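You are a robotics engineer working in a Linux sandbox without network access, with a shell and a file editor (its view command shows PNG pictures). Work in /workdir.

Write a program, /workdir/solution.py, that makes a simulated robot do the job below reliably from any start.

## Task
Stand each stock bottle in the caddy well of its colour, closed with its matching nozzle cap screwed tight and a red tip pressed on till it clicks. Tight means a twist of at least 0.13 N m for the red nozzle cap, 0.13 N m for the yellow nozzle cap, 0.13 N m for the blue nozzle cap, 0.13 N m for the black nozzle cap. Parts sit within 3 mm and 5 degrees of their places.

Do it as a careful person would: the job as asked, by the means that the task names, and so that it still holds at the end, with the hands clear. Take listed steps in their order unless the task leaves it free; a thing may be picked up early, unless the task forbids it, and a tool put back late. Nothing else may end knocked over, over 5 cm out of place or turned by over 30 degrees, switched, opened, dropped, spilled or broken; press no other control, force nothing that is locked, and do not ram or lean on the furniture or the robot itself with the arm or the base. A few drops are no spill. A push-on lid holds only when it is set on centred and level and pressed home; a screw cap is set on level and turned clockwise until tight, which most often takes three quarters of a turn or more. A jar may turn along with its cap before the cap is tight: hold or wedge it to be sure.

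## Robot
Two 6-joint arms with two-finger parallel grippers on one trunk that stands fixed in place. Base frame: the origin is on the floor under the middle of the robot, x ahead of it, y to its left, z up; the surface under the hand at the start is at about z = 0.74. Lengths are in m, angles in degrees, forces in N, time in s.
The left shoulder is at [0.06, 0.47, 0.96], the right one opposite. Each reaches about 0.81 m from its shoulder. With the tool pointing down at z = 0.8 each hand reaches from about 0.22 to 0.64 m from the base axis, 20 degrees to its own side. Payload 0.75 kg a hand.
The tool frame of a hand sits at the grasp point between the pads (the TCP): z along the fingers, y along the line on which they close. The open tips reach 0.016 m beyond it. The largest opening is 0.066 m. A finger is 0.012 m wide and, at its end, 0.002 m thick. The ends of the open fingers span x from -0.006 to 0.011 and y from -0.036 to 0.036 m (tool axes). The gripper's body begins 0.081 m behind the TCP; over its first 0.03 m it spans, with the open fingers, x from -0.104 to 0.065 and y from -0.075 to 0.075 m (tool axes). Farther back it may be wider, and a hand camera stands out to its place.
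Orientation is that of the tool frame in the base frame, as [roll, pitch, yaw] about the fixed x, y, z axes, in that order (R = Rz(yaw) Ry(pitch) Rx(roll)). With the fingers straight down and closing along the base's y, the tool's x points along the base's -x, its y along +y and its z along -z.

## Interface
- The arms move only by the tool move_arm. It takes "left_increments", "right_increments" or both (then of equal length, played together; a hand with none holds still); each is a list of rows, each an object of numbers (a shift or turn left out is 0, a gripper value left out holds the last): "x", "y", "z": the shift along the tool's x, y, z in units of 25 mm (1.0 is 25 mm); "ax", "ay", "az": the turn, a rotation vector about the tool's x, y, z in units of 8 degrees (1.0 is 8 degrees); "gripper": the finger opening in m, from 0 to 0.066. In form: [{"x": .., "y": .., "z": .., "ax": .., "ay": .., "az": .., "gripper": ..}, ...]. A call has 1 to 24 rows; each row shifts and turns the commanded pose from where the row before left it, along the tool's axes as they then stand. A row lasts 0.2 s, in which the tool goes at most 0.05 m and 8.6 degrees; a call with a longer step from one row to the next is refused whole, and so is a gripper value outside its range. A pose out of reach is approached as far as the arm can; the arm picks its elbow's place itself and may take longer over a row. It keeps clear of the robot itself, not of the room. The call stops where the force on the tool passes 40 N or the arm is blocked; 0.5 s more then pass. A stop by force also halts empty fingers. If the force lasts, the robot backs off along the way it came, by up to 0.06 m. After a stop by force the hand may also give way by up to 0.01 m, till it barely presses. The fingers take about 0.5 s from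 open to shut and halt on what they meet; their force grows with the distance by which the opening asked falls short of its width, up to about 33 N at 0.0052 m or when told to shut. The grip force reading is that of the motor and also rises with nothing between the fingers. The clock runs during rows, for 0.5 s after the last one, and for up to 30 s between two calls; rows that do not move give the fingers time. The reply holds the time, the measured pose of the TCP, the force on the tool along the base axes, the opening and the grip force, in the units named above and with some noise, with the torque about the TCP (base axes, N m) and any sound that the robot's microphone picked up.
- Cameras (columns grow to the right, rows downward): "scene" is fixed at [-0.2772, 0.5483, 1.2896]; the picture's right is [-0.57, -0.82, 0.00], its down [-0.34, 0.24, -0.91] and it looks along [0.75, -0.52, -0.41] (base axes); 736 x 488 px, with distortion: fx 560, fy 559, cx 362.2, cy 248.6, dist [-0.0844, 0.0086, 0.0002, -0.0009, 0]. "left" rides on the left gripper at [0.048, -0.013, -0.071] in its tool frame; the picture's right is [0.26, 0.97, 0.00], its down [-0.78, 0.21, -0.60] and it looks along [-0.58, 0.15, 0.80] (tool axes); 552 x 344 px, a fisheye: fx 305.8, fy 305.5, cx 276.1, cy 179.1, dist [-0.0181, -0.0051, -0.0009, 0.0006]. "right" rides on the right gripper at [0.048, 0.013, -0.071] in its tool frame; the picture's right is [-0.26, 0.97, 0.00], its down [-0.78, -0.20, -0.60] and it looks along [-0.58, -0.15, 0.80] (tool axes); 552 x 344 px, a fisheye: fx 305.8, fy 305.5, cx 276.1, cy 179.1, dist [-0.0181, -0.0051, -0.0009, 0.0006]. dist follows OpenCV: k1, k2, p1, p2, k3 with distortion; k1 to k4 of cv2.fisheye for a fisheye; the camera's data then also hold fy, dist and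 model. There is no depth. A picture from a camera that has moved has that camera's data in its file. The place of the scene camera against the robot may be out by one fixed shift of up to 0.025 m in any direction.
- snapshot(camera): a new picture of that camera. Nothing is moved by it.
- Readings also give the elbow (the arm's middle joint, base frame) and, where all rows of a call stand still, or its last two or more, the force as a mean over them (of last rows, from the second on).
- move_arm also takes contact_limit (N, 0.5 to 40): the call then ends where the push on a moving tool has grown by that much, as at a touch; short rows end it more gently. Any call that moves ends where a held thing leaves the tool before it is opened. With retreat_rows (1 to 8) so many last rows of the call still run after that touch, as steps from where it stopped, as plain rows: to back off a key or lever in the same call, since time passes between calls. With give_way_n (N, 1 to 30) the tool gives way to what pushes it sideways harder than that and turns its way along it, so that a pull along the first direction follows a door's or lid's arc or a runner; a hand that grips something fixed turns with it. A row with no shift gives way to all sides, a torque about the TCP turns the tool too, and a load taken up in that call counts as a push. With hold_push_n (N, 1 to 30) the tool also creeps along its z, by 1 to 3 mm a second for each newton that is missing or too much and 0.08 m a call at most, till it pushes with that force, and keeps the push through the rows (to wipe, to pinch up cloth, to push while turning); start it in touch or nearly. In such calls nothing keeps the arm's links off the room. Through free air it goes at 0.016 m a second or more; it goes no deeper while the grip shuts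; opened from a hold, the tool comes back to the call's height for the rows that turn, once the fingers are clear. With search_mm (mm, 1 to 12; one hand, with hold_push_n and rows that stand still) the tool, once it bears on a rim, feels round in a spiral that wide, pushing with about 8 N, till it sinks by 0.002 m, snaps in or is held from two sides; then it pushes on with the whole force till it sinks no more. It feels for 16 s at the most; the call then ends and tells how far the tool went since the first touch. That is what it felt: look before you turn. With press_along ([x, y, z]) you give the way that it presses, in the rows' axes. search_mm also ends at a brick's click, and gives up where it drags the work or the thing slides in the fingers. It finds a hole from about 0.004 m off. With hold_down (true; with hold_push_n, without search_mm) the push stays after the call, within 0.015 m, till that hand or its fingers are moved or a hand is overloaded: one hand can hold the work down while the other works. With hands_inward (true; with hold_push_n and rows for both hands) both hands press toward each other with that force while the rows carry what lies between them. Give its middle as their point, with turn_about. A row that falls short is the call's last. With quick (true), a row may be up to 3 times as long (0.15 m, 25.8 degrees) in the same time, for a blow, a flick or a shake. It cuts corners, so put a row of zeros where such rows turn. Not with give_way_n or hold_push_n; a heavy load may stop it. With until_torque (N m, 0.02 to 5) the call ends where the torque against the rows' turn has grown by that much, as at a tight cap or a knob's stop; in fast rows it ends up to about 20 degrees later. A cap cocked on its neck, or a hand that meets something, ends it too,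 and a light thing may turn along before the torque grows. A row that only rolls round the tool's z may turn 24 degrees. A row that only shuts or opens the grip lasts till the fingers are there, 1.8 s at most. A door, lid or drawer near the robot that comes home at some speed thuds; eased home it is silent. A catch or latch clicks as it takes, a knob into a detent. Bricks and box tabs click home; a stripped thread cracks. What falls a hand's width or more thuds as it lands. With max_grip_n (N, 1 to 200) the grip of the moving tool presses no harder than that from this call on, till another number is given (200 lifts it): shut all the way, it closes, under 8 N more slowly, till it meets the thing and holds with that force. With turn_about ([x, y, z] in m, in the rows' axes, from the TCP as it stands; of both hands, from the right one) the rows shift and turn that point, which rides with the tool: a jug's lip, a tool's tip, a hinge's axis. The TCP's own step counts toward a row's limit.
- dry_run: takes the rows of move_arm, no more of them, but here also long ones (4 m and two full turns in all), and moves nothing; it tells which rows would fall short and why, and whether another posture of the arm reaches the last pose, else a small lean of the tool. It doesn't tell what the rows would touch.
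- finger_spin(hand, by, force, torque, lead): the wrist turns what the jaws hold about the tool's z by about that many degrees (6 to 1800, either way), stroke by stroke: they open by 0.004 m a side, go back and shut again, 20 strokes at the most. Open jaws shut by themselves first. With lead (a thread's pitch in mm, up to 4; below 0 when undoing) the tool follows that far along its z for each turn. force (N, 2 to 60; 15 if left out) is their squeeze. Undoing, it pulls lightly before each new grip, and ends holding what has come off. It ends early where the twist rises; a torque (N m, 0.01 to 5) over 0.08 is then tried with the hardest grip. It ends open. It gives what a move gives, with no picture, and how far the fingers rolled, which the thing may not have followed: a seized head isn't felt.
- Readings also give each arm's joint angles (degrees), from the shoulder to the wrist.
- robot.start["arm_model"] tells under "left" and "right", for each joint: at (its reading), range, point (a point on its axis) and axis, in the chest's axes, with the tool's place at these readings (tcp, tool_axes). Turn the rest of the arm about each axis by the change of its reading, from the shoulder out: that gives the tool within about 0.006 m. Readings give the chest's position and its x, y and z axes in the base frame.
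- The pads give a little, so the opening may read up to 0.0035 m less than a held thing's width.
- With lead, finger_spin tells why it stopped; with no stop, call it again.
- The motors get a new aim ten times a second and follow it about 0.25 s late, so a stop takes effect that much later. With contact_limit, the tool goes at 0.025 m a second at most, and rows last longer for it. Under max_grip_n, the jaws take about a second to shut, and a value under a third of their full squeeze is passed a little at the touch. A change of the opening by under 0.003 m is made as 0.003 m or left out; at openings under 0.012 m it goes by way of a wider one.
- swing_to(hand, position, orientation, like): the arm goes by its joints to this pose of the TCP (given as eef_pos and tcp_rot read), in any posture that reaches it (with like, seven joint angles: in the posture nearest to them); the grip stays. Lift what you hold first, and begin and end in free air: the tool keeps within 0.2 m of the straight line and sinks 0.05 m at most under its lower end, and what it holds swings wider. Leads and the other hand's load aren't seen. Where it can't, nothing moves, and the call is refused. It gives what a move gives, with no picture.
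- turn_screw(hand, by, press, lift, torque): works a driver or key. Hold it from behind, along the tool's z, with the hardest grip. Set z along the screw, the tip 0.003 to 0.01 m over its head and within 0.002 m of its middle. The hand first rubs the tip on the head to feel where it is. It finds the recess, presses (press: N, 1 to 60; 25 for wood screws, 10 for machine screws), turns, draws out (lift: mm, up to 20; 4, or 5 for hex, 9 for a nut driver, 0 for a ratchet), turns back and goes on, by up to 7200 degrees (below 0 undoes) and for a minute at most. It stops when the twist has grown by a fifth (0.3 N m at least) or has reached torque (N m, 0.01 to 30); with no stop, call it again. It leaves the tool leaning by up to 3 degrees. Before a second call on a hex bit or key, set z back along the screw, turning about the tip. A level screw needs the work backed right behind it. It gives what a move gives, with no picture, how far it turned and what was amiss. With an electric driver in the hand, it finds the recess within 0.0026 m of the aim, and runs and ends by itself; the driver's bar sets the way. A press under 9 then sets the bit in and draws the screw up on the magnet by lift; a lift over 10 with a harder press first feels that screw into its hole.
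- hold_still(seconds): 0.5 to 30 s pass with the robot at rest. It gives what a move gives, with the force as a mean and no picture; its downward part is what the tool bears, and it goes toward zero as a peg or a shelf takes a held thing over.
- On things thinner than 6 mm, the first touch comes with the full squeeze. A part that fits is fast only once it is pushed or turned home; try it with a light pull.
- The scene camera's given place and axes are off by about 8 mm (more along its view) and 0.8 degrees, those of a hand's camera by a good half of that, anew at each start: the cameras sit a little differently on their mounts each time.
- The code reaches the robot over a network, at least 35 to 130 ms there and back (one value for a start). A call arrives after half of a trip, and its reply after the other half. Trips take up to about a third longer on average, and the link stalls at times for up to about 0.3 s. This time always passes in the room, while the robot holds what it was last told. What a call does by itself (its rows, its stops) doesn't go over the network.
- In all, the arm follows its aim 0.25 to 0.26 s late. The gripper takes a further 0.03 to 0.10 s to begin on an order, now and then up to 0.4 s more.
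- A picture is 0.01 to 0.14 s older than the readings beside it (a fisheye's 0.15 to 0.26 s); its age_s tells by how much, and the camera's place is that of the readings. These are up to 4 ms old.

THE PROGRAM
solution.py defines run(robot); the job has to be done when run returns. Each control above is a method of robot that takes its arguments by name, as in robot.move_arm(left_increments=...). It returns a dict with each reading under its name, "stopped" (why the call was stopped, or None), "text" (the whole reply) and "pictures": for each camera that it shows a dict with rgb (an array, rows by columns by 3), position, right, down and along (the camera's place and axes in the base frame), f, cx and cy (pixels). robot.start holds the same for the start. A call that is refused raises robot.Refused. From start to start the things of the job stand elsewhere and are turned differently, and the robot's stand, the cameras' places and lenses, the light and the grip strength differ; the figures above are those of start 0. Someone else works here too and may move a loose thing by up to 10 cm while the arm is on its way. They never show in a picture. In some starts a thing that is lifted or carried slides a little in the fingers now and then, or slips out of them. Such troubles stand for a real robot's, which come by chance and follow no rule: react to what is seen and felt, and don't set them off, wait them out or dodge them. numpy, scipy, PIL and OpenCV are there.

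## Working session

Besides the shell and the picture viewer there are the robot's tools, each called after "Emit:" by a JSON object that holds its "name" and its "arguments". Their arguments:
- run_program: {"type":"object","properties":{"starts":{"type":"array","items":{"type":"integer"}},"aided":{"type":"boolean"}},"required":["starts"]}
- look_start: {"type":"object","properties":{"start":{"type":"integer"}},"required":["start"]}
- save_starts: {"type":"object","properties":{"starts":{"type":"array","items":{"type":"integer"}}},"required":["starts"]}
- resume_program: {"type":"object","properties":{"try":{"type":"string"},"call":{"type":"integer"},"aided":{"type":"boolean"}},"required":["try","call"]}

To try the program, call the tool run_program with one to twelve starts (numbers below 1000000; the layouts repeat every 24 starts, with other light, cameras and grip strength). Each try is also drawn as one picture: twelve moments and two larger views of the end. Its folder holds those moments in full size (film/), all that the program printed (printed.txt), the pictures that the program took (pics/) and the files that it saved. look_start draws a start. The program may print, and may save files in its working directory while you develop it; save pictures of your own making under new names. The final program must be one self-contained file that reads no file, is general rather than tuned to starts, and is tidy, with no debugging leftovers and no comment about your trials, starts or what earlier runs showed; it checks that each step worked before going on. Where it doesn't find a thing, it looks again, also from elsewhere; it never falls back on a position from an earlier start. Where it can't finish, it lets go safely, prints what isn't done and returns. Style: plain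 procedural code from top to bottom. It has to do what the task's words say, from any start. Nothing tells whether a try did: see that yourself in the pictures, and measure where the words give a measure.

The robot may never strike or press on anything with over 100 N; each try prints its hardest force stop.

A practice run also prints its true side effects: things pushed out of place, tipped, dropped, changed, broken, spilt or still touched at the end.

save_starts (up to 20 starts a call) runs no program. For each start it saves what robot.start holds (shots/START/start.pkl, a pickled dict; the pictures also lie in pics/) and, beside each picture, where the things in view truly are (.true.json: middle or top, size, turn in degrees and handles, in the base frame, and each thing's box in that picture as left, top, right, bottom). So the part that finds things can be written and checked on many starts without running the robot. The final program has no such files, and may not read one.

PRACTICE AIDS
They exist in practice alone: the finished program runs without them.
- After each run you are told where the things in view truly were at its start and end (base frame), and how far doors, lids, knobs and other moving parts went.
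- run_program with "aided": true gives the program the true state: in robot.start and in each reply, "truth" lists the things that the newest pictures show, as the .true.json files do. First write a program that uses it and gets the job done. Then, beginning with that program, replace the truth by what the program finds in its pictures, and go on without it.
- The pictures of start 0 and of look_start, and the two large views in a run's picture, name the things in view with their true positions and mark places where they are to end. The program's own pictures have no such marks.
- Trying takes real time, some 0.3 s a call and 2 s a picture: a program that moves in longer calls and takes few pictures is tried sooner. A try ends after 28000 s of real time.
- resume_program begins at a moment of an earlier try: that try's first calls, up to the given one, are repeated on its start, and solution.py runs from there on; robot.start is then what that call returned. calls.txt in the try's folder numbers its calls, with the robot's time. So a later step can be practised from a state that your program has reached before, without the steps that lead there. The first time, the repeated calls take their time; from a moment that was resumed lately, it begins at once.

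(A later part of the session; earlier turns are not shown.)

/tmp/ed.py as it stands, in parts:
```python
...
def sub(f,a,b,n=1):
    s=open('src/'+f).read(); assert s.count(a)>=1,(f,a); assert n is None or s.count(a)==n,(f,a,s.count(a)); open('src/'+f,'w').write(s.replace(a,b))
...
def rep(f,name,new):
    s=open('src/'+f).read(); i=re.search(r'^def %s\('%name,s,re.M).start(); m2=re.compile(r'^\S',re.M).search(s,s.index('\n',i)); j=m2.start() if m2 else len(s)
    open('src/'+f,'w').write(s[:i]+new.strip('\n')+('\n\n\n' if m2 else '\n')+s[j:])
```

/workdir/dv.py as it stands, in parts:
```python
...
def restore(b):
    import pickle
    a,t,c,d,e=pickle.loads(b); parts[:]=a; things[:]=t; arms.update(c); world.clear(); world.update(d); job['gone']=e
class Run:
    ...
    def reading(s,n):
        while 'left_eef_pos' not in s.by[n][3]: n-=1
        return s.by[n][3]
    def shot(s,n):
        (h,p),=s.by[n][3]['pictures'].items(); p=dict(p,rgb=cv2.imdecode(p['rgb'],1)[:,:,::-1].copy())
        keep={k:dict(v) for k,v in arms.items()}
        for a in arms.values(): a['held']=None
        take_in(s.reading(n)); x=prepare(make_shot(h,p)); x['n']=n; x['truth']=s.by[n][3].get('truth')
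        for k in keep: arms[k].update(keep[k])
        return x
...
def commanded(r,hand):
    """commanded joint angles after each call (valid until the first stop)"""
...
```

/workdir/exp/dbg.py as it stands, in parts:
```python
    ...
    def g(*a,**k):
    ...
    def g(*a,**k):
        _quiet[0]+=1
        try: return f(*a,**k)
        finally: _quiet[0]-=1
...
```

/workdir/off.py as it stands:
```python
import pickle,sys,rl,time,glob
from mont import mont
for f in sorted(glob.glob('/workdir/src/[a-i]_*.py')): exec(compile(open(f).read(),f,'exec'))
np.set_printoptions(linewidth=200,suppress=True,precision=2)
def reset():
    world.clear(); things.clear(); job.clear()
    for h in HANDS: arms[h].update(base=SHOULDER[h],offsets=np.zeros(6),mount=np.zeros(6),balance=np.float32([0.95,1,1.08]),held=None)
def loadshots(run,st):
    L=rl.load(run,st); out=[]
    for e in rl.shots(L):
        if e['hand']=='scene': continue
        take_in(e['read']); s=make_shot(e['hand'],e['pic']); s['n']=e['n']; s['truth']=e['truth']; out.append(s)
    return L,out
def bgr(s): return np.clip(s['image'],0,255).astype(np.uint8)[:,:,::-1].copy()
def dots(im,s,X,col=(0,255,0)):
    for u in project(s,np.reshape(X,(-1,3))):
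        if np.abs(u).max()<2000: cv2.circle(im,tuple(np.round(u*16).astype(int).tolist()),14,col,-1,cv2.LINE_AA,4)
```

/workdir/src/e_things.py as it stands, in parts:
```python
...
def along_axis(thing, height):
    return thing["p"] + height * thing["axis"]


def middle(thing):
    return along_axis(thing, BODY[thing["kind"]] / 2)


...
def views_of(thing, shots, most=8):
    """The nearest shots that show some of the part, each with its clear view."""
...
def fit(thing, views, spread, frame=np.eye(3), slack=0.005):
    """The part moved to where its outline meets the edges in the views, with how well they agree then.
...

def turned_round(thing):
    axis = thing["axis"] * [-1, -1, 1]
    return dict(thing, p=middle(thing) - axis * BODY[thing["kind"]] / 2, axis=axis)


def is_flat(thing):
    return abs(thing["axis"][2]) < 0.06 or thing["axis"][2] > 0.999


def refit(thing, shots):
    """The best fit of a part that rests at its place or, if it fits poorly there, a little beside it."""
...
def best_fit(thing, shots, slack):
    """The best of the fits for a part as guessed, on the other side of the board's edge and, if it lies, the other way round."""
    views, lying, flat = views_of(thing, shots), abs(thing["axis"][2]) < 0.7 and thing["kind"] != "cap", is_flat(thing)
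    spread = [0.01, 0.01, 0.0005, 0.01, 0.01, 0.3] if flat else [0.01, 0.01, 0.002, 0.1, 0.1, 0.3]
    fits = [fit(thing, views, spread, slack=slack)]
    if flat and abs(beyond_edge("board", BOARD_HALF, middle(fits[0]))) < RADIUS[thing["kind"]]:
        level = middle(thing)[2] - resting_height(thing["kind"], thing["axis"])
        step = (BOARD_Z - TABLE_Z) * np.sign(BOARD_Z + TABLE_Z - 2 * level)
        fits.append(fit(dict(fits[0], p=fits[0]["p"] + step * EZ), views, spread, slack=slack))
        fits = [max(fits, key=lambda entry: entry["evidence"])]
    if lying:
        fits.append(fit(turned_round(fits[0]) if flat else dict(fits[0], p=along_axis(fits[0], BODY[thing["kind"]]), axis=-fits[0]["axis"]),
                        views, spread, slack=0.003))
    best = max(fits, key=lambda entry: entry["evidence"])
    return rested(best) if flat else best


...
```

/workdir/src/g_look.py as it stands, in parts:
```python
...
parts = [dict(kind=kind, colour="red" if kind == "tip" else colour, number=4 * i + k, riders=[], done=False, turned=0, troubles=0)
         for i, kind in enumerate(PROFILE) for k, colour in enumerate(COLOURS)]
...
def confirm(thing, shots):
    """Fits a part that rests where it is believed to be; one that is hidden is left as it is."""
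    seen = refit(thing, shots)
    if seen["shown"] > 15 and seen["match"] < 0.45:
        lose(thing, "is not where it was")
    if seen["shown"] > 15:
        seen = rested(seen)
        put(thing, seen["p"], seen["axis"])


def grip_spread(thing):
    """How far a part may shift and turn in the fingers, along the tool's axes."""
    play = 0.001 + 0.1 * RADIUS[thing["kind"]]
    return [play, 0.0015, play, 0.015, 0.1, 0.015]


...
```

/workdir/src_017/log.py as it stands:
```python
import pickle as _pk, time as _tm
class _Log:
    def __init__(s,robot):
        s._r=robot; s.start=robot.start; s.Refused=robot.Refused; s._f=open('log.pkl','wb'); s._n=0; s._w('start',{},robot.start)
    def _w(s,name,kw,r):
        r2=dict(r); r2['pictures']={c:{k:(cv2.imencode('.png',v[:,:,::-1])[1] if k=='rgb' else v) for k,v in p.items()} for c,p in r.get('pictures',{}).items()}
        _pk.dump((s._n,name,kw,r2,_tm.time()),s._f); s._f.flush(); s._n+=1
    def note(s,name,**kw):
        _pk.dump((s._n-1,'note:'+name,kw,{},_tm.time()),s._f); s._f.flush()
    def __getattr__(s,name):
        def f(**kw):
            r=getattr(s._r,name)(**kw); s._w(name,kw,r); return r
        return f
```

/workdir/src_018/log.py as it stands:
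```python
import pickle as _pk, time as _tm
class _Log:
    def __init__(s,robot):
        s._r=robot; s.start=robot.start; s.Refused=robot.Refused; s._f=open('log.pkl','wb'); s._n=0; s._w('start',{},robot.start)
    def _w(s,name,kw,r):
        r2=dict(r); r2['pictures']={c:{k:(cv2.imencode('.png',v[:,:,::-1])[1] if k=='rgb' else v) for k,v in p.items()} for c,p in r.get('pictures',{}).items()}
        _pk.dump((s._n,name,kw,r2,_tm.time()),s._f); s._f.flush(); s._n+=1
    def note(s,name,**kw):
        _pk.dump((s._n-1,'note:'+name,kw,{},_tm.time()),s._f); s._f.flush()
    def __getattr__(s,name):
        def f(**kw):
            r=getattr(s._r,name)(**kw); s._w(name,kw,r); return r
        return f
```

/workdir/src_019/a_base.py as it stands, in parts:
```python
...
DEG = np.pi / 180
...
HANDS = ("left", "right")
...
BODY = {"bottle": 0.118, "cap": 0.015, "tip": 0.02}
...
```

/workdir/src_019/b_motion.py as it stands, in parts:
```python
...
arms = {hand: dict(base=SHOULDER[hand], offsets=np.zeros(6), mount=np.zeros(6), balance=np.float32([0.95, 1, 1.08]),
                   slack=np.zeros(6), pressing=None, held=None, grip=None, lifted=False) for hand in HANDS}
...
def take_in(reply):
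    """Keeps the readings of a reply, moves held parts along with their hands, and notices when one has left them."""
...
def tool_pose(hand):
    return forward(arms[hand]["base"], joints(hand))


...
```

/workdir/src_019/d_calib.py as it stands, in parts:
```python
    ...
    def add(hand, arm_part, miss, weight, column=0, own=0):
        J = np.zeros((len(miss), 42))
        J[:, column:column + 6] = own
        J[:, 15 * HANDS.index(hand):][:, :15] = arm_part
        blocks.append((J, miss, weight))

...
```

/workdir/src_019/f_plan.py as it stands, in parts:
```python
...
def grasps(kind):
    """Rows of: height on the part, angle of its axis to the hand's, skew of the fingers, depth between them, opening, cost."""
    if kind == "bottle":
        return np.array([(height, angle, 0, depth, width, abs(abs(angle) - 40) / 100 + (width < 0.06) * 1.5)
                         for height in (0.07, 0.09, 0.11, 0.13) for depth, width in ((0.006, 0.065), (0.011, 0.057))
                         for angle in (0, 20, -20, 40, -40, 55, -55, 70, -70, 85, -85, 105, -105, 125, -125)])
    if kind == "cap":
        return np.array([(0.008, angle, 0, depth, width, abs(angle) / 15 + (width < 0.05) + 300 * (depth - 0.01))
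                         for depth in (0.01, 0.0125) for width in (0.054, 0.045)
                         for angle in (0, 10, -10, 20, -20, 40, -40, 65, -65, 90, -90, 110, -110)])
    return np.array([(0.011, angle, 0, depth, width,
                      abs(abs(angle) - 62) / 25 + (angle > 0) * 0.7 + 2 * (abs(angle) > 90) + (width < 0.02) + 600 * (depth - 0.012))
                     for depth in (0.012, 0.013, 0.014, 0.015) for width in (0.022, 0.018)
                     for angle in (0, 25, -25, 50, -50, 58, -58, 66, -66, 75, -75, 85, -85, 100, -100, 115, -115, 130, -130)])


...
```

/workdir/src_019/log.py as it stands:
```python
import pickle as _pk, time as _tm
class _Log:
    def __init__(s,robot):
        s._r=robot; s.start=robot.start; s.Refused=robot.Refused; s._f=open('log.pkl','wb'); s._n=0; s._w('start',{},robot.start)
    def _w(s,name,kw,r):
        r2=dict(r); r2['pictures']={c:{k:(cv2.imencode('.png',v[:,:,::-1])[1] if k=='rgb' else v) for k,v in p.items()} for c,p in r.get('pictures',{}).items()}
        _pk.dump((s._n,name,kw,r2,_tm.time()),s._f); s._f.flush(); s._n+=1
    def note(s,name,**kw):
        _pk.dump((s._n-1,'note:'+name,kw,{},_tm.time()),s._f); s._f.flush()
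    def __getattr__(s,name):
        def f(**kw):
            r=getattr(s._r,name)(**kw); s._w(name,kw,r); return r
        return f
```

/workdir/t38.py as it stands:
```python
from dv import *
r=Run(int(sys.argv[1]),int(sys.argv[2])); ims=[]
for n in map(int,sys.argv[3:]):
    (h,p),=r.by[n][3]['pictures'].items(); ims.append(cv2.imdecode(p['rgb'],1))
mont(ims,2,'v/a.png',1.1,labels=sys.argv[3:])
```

```bash
cd /workdir; cat > t40.py <<'E'
# tip flip margins at confirm and in hand
from dv import *
def flipped(t): return dict(t,p=along_axis(t,BODY[t['kind']]),axis=-t['axis'])
for a in sys.argv[1:]:
    a=a.split(':'); st=int(a[1]); r=Run(int(a[0]),st); done=set(); out=[]
    for e in r.fits:
        b=e[2]['before']
        if b['kind']=='tip' and len(e[2]['shots'])==1 and e[2]['spread'][0] in(.005,.004) and e[0] not in done:
            done.add(e[0]); restore(e[2]['state']); s=r.shot(e[2]['shots'][0]); take_in(r.reading(e[0])); t=parts[b['number']]
            f=refit(t,[s]); g=refit(turned_round(f) if is_flat(f) else flipped(f),[s])
            out.append('%d:%.0f/%.0f(%d)'%(e[0],f['evidence'],g['evidence'],f['shown']))
    out.append('|')
    for e in r.states:
        if e[2]['fn']=='line_up':
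            restore(e[2]['state']); h=[k for k in HANDS if arms[k]['held']][0]; t=arms[h]['held']
            if t['kind']!='tip': continue
            s=r.shot(e[2]['shots'][0]); take_in(r.reading(e[0])); R=tool_pose(h)[1]
            f=fit(t,views_of(t,[s]),grip_spread(t),R,.003); g=fit(flipped(f),views_of(flipped(f),[s]),grip_spread(t),R,.003)
            out.append('%d:%.0f/%.0f(%d)'%(e[0],f['evidence'],g['evidence'],f['shown']))
    print(st,*out,flush=True)
E
A="18:106 18:113 18:121 18:115 19:120 19:122 19:123 19:126"; B="19:127 19:128 19:129 19:132 19:134 19:140 19:142 19:143"; (./py t40.py $A > /tmp/o1 &  ./py t40.py $B > /tmp/o2; wait); cat /tmp/o1 /tmp/o2; ./py t38.py 19 142 392 401
```

```text
106 163:81/55(62) 347:78/46(61) 515:78/52(61) 691:84/59(63) | 183:28/15(35) 363:61/31(52) 531:35/25(32) 718:65/31(52)
113 172:76/52(57) 352:82/58(61) 531:80/45(60) 756:71/46(56) | 189:44/26(38) 368:54/22(40) 545:51/21(39) 777:42/18(38)
121 156:82/51(64) 335:73/46(59) 404:84/51(66) 586:85/57(66) 757:84/57(66) 777:84/53(64) | 173:51/27(49) 418:61/28(57) 601:67/35(56) 793:60/30(54)
115 158:83/55(64) 331:86/60(64) 572:82/47(62) 779:86/57(65) | 175:63/29(54) 347:55/28(50) 586:54/24(48) 796:48/25(44)
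120 163:74/45(56) 337:-36/-40(60) 400:83/53(63) 582:73/55(58) 760:77/50(62) | 182:50/23(46) 418:63/24(53) 596:51/22(45) 776:57/22(51)
122 162:86/57(65) 341:74/60(56) 460:76/58(58) 661:86/61(66) | 179:58/28(52) 354:19/16(16) 372:22/12(16) 474:60/31(48) 677:60/29(52)
123 164:84/59(63) 346:78/48(59) 539:82/42(61) 787:82/57(65) | 179:34/26(35) 362:45/16(42) 553:51/25(45) 805:29/25(21)
126 162:85/61(69) 394:81/60(62) 572:82/61(66) 740:82/57(62) | 177:42/33(42) 411:61/30(47) 588:32/27(24) 753:65/24(56)
127 171:81/47(62) 210:86/59(64) 433:85/48(64) 602:83/47(62) 868:82/52(64) | 193:41/30(47) 451:55/25(53) 618:55/23(48) 884:53/26(47)
128 158:83/58(62) 382:71/41(56) 558:79/52(60) 731:77/44(58) | 175:67/37(52) 219:63/33(50) 399:52/33(45) 575:55/30(48) 745:53/27(47)
129 176:63/53(48) 348:77/56(59) 531:83/65(63) 708:78/45(58) | 193:35/35(29) 369:36/23(36) 545:25/16(23) 724:51/23(40)
132 171:85/51(64) 350:79/45(58) 524:86/55(66) 702:84/53(66) | 189:53/23(49) 367:53/22(47) 540:31/25(31) 721:44/32(41)
134 152:75/50(59) 319:82/49(62) 491:95/64(72) 667:81/59(67) 690:88/65(67) | 165:54/22(52) 338:57/32(55) 507:41/33(30) 703:47/29(46)
140 160:87/51(70) 334:84/50(62) 510:80/51(60) 821:78/58(62) | 176:53/22(44) 349:55/29(50) 531:55/28(45) 834:65/25(57)
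142 147:82/54(63) 391:52/79(60) 555:83/58(65) 716:78/50(62) 959:85/56(65) | 163:54/27(52) 406:32/38(43) 447:22/39(60) 570:61/27(53) 732:71/41(60) 972:55/26(49)
143 163:78/58(59) 329:73/53(56) 502:79/43(58) 678:82/51(61) | 180:26/23(19) 344:34/25(25) 518:26/14(40) 693:58/25(48)Traceback (most recent call last):
  File "/workdir/t38.py", line 4, in <module>
    (h,p),=r.by[n][3]['pictures'].items(); ims.append(cv2.imdecode(p['rgb'],1))
    ^^^^^^
ValueError: not enough values to unpack (expected 1, got 0)
```

```bash
cd /workdir; cat > p1.py <<'E'
from ed import *
rep('e_things.py','turned_round','''
def turned_round(thing):
    """The part as it would lie with its ends exchanged."""
    axis = thing["axis"] * [-1, -1, 1 if is_flat(thing) else -1]
    return dict(thing, p=middle(thing) - axis * BODY[thing["kind"]] / 2, axis=axis)
''')
sub('e_things.py','''        fits.append(fit(turned_round(fits[0]) if flat else dict(fits[0], p=along_axis(fits[0], BODY[thing["kind"]]), axis=-fits[0]["axis"]),
                        views, spread, slack=0.003))
''','''        fits.append(fit(turned_round(fits[0]), views, spread, slack=0.003))
''')
sub('g_look.py','''    seen = refit(thing, shots)
    if seen["shown"] > 15 and''','''    seen = refit(thing, shots)
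    if thing["kind"] == "tip" and abs(thing["axis"][2]) < 0.7:
        other = refit(turned_round(seen), shots)
        seen = other if other["evidence"] > seen["evidence"] + 8 else seen
    if seen["shown"] > 15 and''')
sub('f_plan.py','''    return np.array([(0.011, angle, 0, depth, width,''','''    return np.array([(0.011 if -110 < angle < 90 else 0.014, angle, 0, depth, width,''')
E
./py p1.py; awk '$1>=285 && $1<=345' runs/019_start126/trace.txt | grep -v ' fit ' | cut -c1-120 | tail -22; ./py lg.py 019 126 322 336 'yellow stock' caddy | cut -c1-200;  awk '$1>=630 && $1<=660' runs/019_start127/trace.txt | grep -v ' fit ' | cut -c1-120 | tail -12; ./py lg.py 019 127 636 652 'yellow stock' | cut -c1-200
```

```text
292 582 ...  shut left [90. -85. 4.0 65] cost 0.5 e [3.3 1.7 0.7] F[ 3.  -2.1 -0.1] o49.5   32.9
292 582 .. screw_tight yellow cap5
305 600 ...  bear (2.5, 5) e [-0.5 -0.2  0.7] 0.2 F[-2.3 -0.6  8.7] o37.6  
306 604 ...  spin 110 turned 109 T 0.07 e [-0.3 -0.3  0.6] F[-1.8 -0.9  9.7] o37.6  
307 607 ...  spin 110 turned 219 T 0.03 e [-0.8  0.2  0.5] F[-0.6  0.8  7.9] o37.6  
308 610 ...  spin 96 turned 315 T 0.07 e [-0.2  0.5  0.4] F[-1.8 -1.3  7.7] o37.6  
318 630 ...  bear (2.5, 5) e [-0.4  0.2  0.4] 0.1 F[1.2 1.1 9.9] o37.5  
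319 634 ...  spin 110 turned 424 T 0.09 e [-0.8 -0.1  0.2] F[ 0.6 -0.1  8.6] o37.5  
320 635 ...  spin 110 turned 452 T -0.31 e [-1.   1.2 -0.2] F[0.6 1.9 0.5] o37.6 stopped in row 5 (right hand)
321 636 ...  spin 4 turned 455 T 0.3 e [-1.1  1.  -0.1] F[-2.7 -1.3  3.3] o37.6  
324 639 ...  twist 0.30
324 639 ... let_go right
327 644 .. let_go left
329 647 . press_tip_on yellow bottle1
329 647 .. grasp red tip8
331 654 ... !! the left arm finds no free way 
331 654 . free_hands
334 667 . survey
322 hold 637.2   ([514, -98, 772], 10) ([340, -80, 830], 1)
323 hold 638.3   ([514, -98, 772], 10) ([340, -80, 830], 1)
324 hold 639.4   ([514, -98, 772], 10) ([340, -80, 830], 1)
325 move r 2 [343.6 -81.1 916.4] [-1.5, -0.1, 3.9] 0.0376 640.4   ([514, -98, 772], 10) ([340, -80, 830], 1)
326 move r 1 [343.4 -81.8 915.5] [-2.0, -1.0, 1.0] 0.0536 641.4   ([514, -98, 772], 10) ([340, -80, 830], 1)
327 move r 8 [342.7 -82.5 960.5] [-1.4, 0.7, -2.6] 0.0536 643.6   ([514, -98, 772], 10) ([340, -80, 830], 1)
328 move l 1 [338.7 -75.3 845.6] [0.1, -0.7, 0.9] 0.0645 644.6   ([514, -98, 772], 10) ([339, -79, 830], 0)
329 move l 8 [325.6 -32.  844.3] [2.1, -3.4, -3.8] 0.0645 646.8   ([514, -98, 772], 10) ([339, -79, 830], 0)
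330 move r 15 [ 243.8 -427.1 1079.4] [1.9, 0.7, 2.2] 0.0536 653.3   ([514, -98, 772], 10) ([339, -79, 830], 0)
331 move l 1 [325.2 -31.3 845.7] [0.4, -0.7, -2.1] 0.0218 654.3   ([514, -98, 772], 10) ([339, -79, 830], 0)
332 move l 11 [ 326.9  -32.4 1006.2] [-0.6, 0.4, -3.3] 0.0218 660.9   ([514, -98, 772], 10) ([339, -79, 830], 0)
333 move l 20 [ 426.7   98.2 1020.9] [2.5, -2.8, -1.2] 0.0218 663.4   ([514, -98, 772], 10) ([339, -79, 830], 0)
334 move l 16 [ 242.8  418.6 1080.5] [2.3, -0.6, 1.0] 0.0218 667.3   ([514, -98, 772], 10) ([339, -79, 830], 0)
335 move l 1 [ 241.6  419.1 1080.5] [2.2, -1.5, 1.6] 0.066 668.3   ([514, -98, 772], 10) ([339, -79, 830], 0)
336 move l 12 [ 219.2  157.5 1008.3] [-0.5, 3.2, -1.8] 0.066 671.4   ([514, -98, 772], 10) ([339, -79, 830], 0)
633 1194 ...  shut left [129. -85. 6.0 65] cost 1.0 e [ 2.1 -0.7 -0.6] F[-1.3  2.9  3.4] o49.6   25.7
634 1197 .. aim left blue bottle2
637 1201 ...  grip blue bottle [637] (array([-1.6, -0.2,  3.9]), np.float64(5.2))
637 1201 ... side_shots left
647 1220 .... !! the right arm does not get where it is sent 
647 1220 . free_hands
651 1229 .. lay_aside left
651 1229 ... set_down left
654 1235 ....  grip blue bottle [654] (array([ 2.1,  0.7, -3.7]), np.float64(5.3))
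658 1242 ....  near e [ 0.4  0.8 -0.4] 0.2 F[-1.5  3.1  0.6] o49.6  
659 1243 ....  bear (1, 2.5, 2.5) e [-0.3  0.3 -0.8] 0.2 F[-0.2  0.5  3. ] o49.6  
659 1243 .... let_go left
636 hold 1201.0   ([468, 424, 765], 90)
638 move r 1 [ 241.1 -422.  1079.2] [1.7, 0.0, -0.3] 0.0661 1204.6   ([468, 424, 765], 90)
639 move r 24 [ 482.9 -169.   883.3] [0.7, -0.1, 1.8] 0.0661 1210.0   ([468, 424, 765], 90)
640 move r 5 [ 466.9 -146.9  863.3] [1.3, 0.7, 1.9] 0.0661 1211.6   ([468, 424, 765], 90)
641 hold 1212.7   ([468, 424, 765], 90)
643 move r 24 [ 474.8 -227.   922. ] [-1.0, 1.6, -2.6] 0.0661 1215.8   ([468, 424, 765], 90)
644 move r 5 [ 477.1 -258.7  934.5] [2.5, 3.0, -1.4] 0.0661 1218.1   ([468, 424, 765], 90)
645 move r 19 [ 475.4 -259.5  935.9] [3.9, 2.8, -2.3] 0.0661 1218.9   ([468, 424, 765], 90)
646 move r 19 [ 474.9 -259.9  936.5] [3.9, 1.9, -1.7] 0.0661 1219.7   ([468, 424, 765], 90)
647 move r 19 [ 472.9 -260.7  936.6] [3.7, 2.0, -1.3] 0.0661 1220.5   ([468, 424, 765], 90)
648 move r 10 [ 472.9 -261.3  945.8] [4.2, 1.5, -1.1] 0.0661 1222.1   ([468, 424, 765], 90)
649 move r 21 [ 470.2 -256.8  950.3] [4.3, 1.5, -1.2] 0.0661 1223.1   ([468, 424, 765], 90)
650 move r 22 [ 467.2 -253.3  954.3] [3.0, 2.1, -0.1] 0.0661 1224.1   ([468, 424, 765], 90)
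651 move r 22 [ 238.8 -422.1 1077.5] [0.4, -0.1, -2.4] 0.0661 1229.1   ([468, 424, 765], 90)
652 move l 20 [361.7 -78.5 903.9] [-0.8, 3.0, 0.9] 0.0496 1233.8   ([468, 424, 765], 90)
```

```bash
cd /workdir; cat > t41.py <<'E'
from dv import *
r=Run(int(sys.argv[1]),int(sys.argv[2])); h=sys.argv[3]; C=commanded(r,h)
for n in range(int(sys.argv[4]),int(sys.argv[5])):
    if n in C:
        R=r.by[n][3]; print(n,len(r.by[n][2][h+'_increments']),'aim',(C[n][0]/DEG).round(0),'read',(C[n][1]/DEG).round(0),R['t']); print('    ',[l for l in R['text'].split('\n') if not l.startswith(('left_','right_','t:','chest'))][:3])
E
./py t41.py 19 127 right 639 652 | cut -c1-420
```

```text
639 24 aim [  36.   23.  125.    2.  -35. -111.] read [  35.   23.  124.   -0.  -34. -109.] 1210.0
     ["right joints allow a turn about the tool's z of: [280.0, -60.0]"]
640 5 aim [  39.   33.  126.    1.  -58. -131.] read [  38.   32.  125.   -0.  -57. -129.] 1211.6
     ["right joints allow a turn about the tool's z of: [300.0, -40.0]"]
643 24 aim [ 21. -25. 118.  -3.  75.  -3.] read [ 30.   8. 122.  10.  -0. -87.] 1215.8
     ["right hand out of reach, approached as far as the arm can: row 11 (row 11: the arm can't take that pose from this posture; short by 0.007 m and 3.0 degrees)", "right joints allow a turn about the tool's z of: [360.0, -150.0]"]
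644 5 aim [ 19. -33. 116.  -3.  96.  17.] read [ 27.   5. 125.  18.  -0. -87.] 1218.1
     ['right hand out of reach, approached as far as the arm can: row 2 (row 2: joint 6 at its end (1 is at the shoulder); short by 0.013 m and 3.0 degrees)', "right joints allow a turn about the tool's z of: [360.0, -20.0]"]
645 19 aim [  -8.   -9.   40.  -91. -141.  -20.] read [ 27.   4. 126.  21.  -0. -90.] 1218.9
     ['right hand out of reach, approached as far as the arm can: row 1 (row 1: joint 6 at its end (1 is at the shoulder); short by 0.005 m and 2.0 degrees)', "right joints allow a turn about the tool's z of: [360.0, -20.0]"]
646 19 aim [-52.  nan  nan  nan  nan  nan] read [ 27.   4. 126.  23.  -0. -91.] 1219.7
     ['right hand out of reach, approached as far as the arm can: row 1 (row 1: joint 6 at its end (1 is at the shoulder); short by 0.005 m and 2.0 degrees)', "right joints allow a turn about the tool's z of: [360.0, -20.0]"]
647 19 aim [-83.  nan  nan  nan  nan  nan] read [ 27.   4. 126.  25.  -0. -92.] 1220.5
     ['right hand out of reach, approached as far as the arm can: row 1 (row 1: joint 6 at its end (1 is at the shoulder); short by 0.005 m and 2.0 degrees)', "right joints allow a turn about the tool's z of: [360.0, -20.0]"]
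648 10 aim [-80.  nan  nan  nan  nan  nan] read [  27.    2.  126.   59.   -1. -126.] 1222.1
     ['right hand out of reach, approached as far as the arm can: row 5 (row 5: joint 6 at its end (1 is at the shoulder); short by 0.009 m and 1.0 degrees)', "right joints allow a turn about the tool's z of: [360.0, -20.0]"]
649 21 aim [-89.  nan  nan  nan  nan  nan] read [  28.    2.  126.   70.   -1. -135.] 1223.1
     ['right hand out of reach, approached as far as the arm can: row 2 (row 2: joint 6 at its end (1 is at the shoulder); short by 0.018 m and 7.0 degrees)', "right joints allow a turn about the tool's z of: [360.0, -50.0]"]
650 22 aim [-88.  nan  nan  nan  nan  nan] read [  28.    1.  126.   72.   -0. -135.] 1224.1
     ['right hand out of reach, approached as far as the arm can: row 1 (row 1: joint 6 at its end (1 is at the shoulder); short by 0.003 m and 1.0 degrees)', "right joints allow a turn about the tool's z of: [360.0, -280.0]"]
651 22 aim [-93.  nan  nan  nan  nan  nan] read [ 17. -33. 117.  -2.  96.  13.] 1229.1
     ["right joints allow a turn about the tool's z of: [160.0, -180.0]"]
```

```bash
cd /workdir; ls; wc -l src/*.py; cat mk.sh
```

```text
ana1.py
ana2.py
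cal1.py
cal2.py
cal3.py
cam0.py
carve.py
dev.py
dv.py
ed.py
exp
fing.py
fit1.py
lg.py
mk.sh
mont.py
moved.py
off.py
p1.py
pics
py
rl.py
runs
sh.py
shots
solution.py
src
src_016
src_017
src_018
src_019
start0
study1.pkl
study1.py
study2.py
t1.py
t10.py
t11.py
t12.py
t13.py
t14.py
t15.py
t16.py
t17.py
t18.py
t2.py
t20.py
t21.py
t22.py
t23.py
t24.py
t25.py
t26.py
t27.py
t28.py
t29.py
t3.py
t30.py
t31.py
t32.py
t33.py
t34.py
t35.py
t36.py
t37.py
t38.py
t39.py
t4.py
t40.py
t41.py
t5.py
t6.py
t7.py
t8.py
t9.py
tipt.py
truth.py
v
   191 src/a_base.py
   209 src/b_motion.py
   170 src/c_camera.py
   207 src/d_calib.py
   246 src/e_things.py
   254 src/f_plan.py
   260 src/g_look.py
   172 src/h_handle.py
   370 src/i_job.py
    44 src/kin0.py
    13 src/log.py
   160 src/old_a_base.py
  2296 total
#!/bin/bash
# ./mk.sh [extra files]: development build
cd /workdir; cat src/[a-i]_*.py src/log.py exp/dbg.py "$@" > solution.py; python3 -c "import ast;ast.parse(open('solution.py').read())"
```

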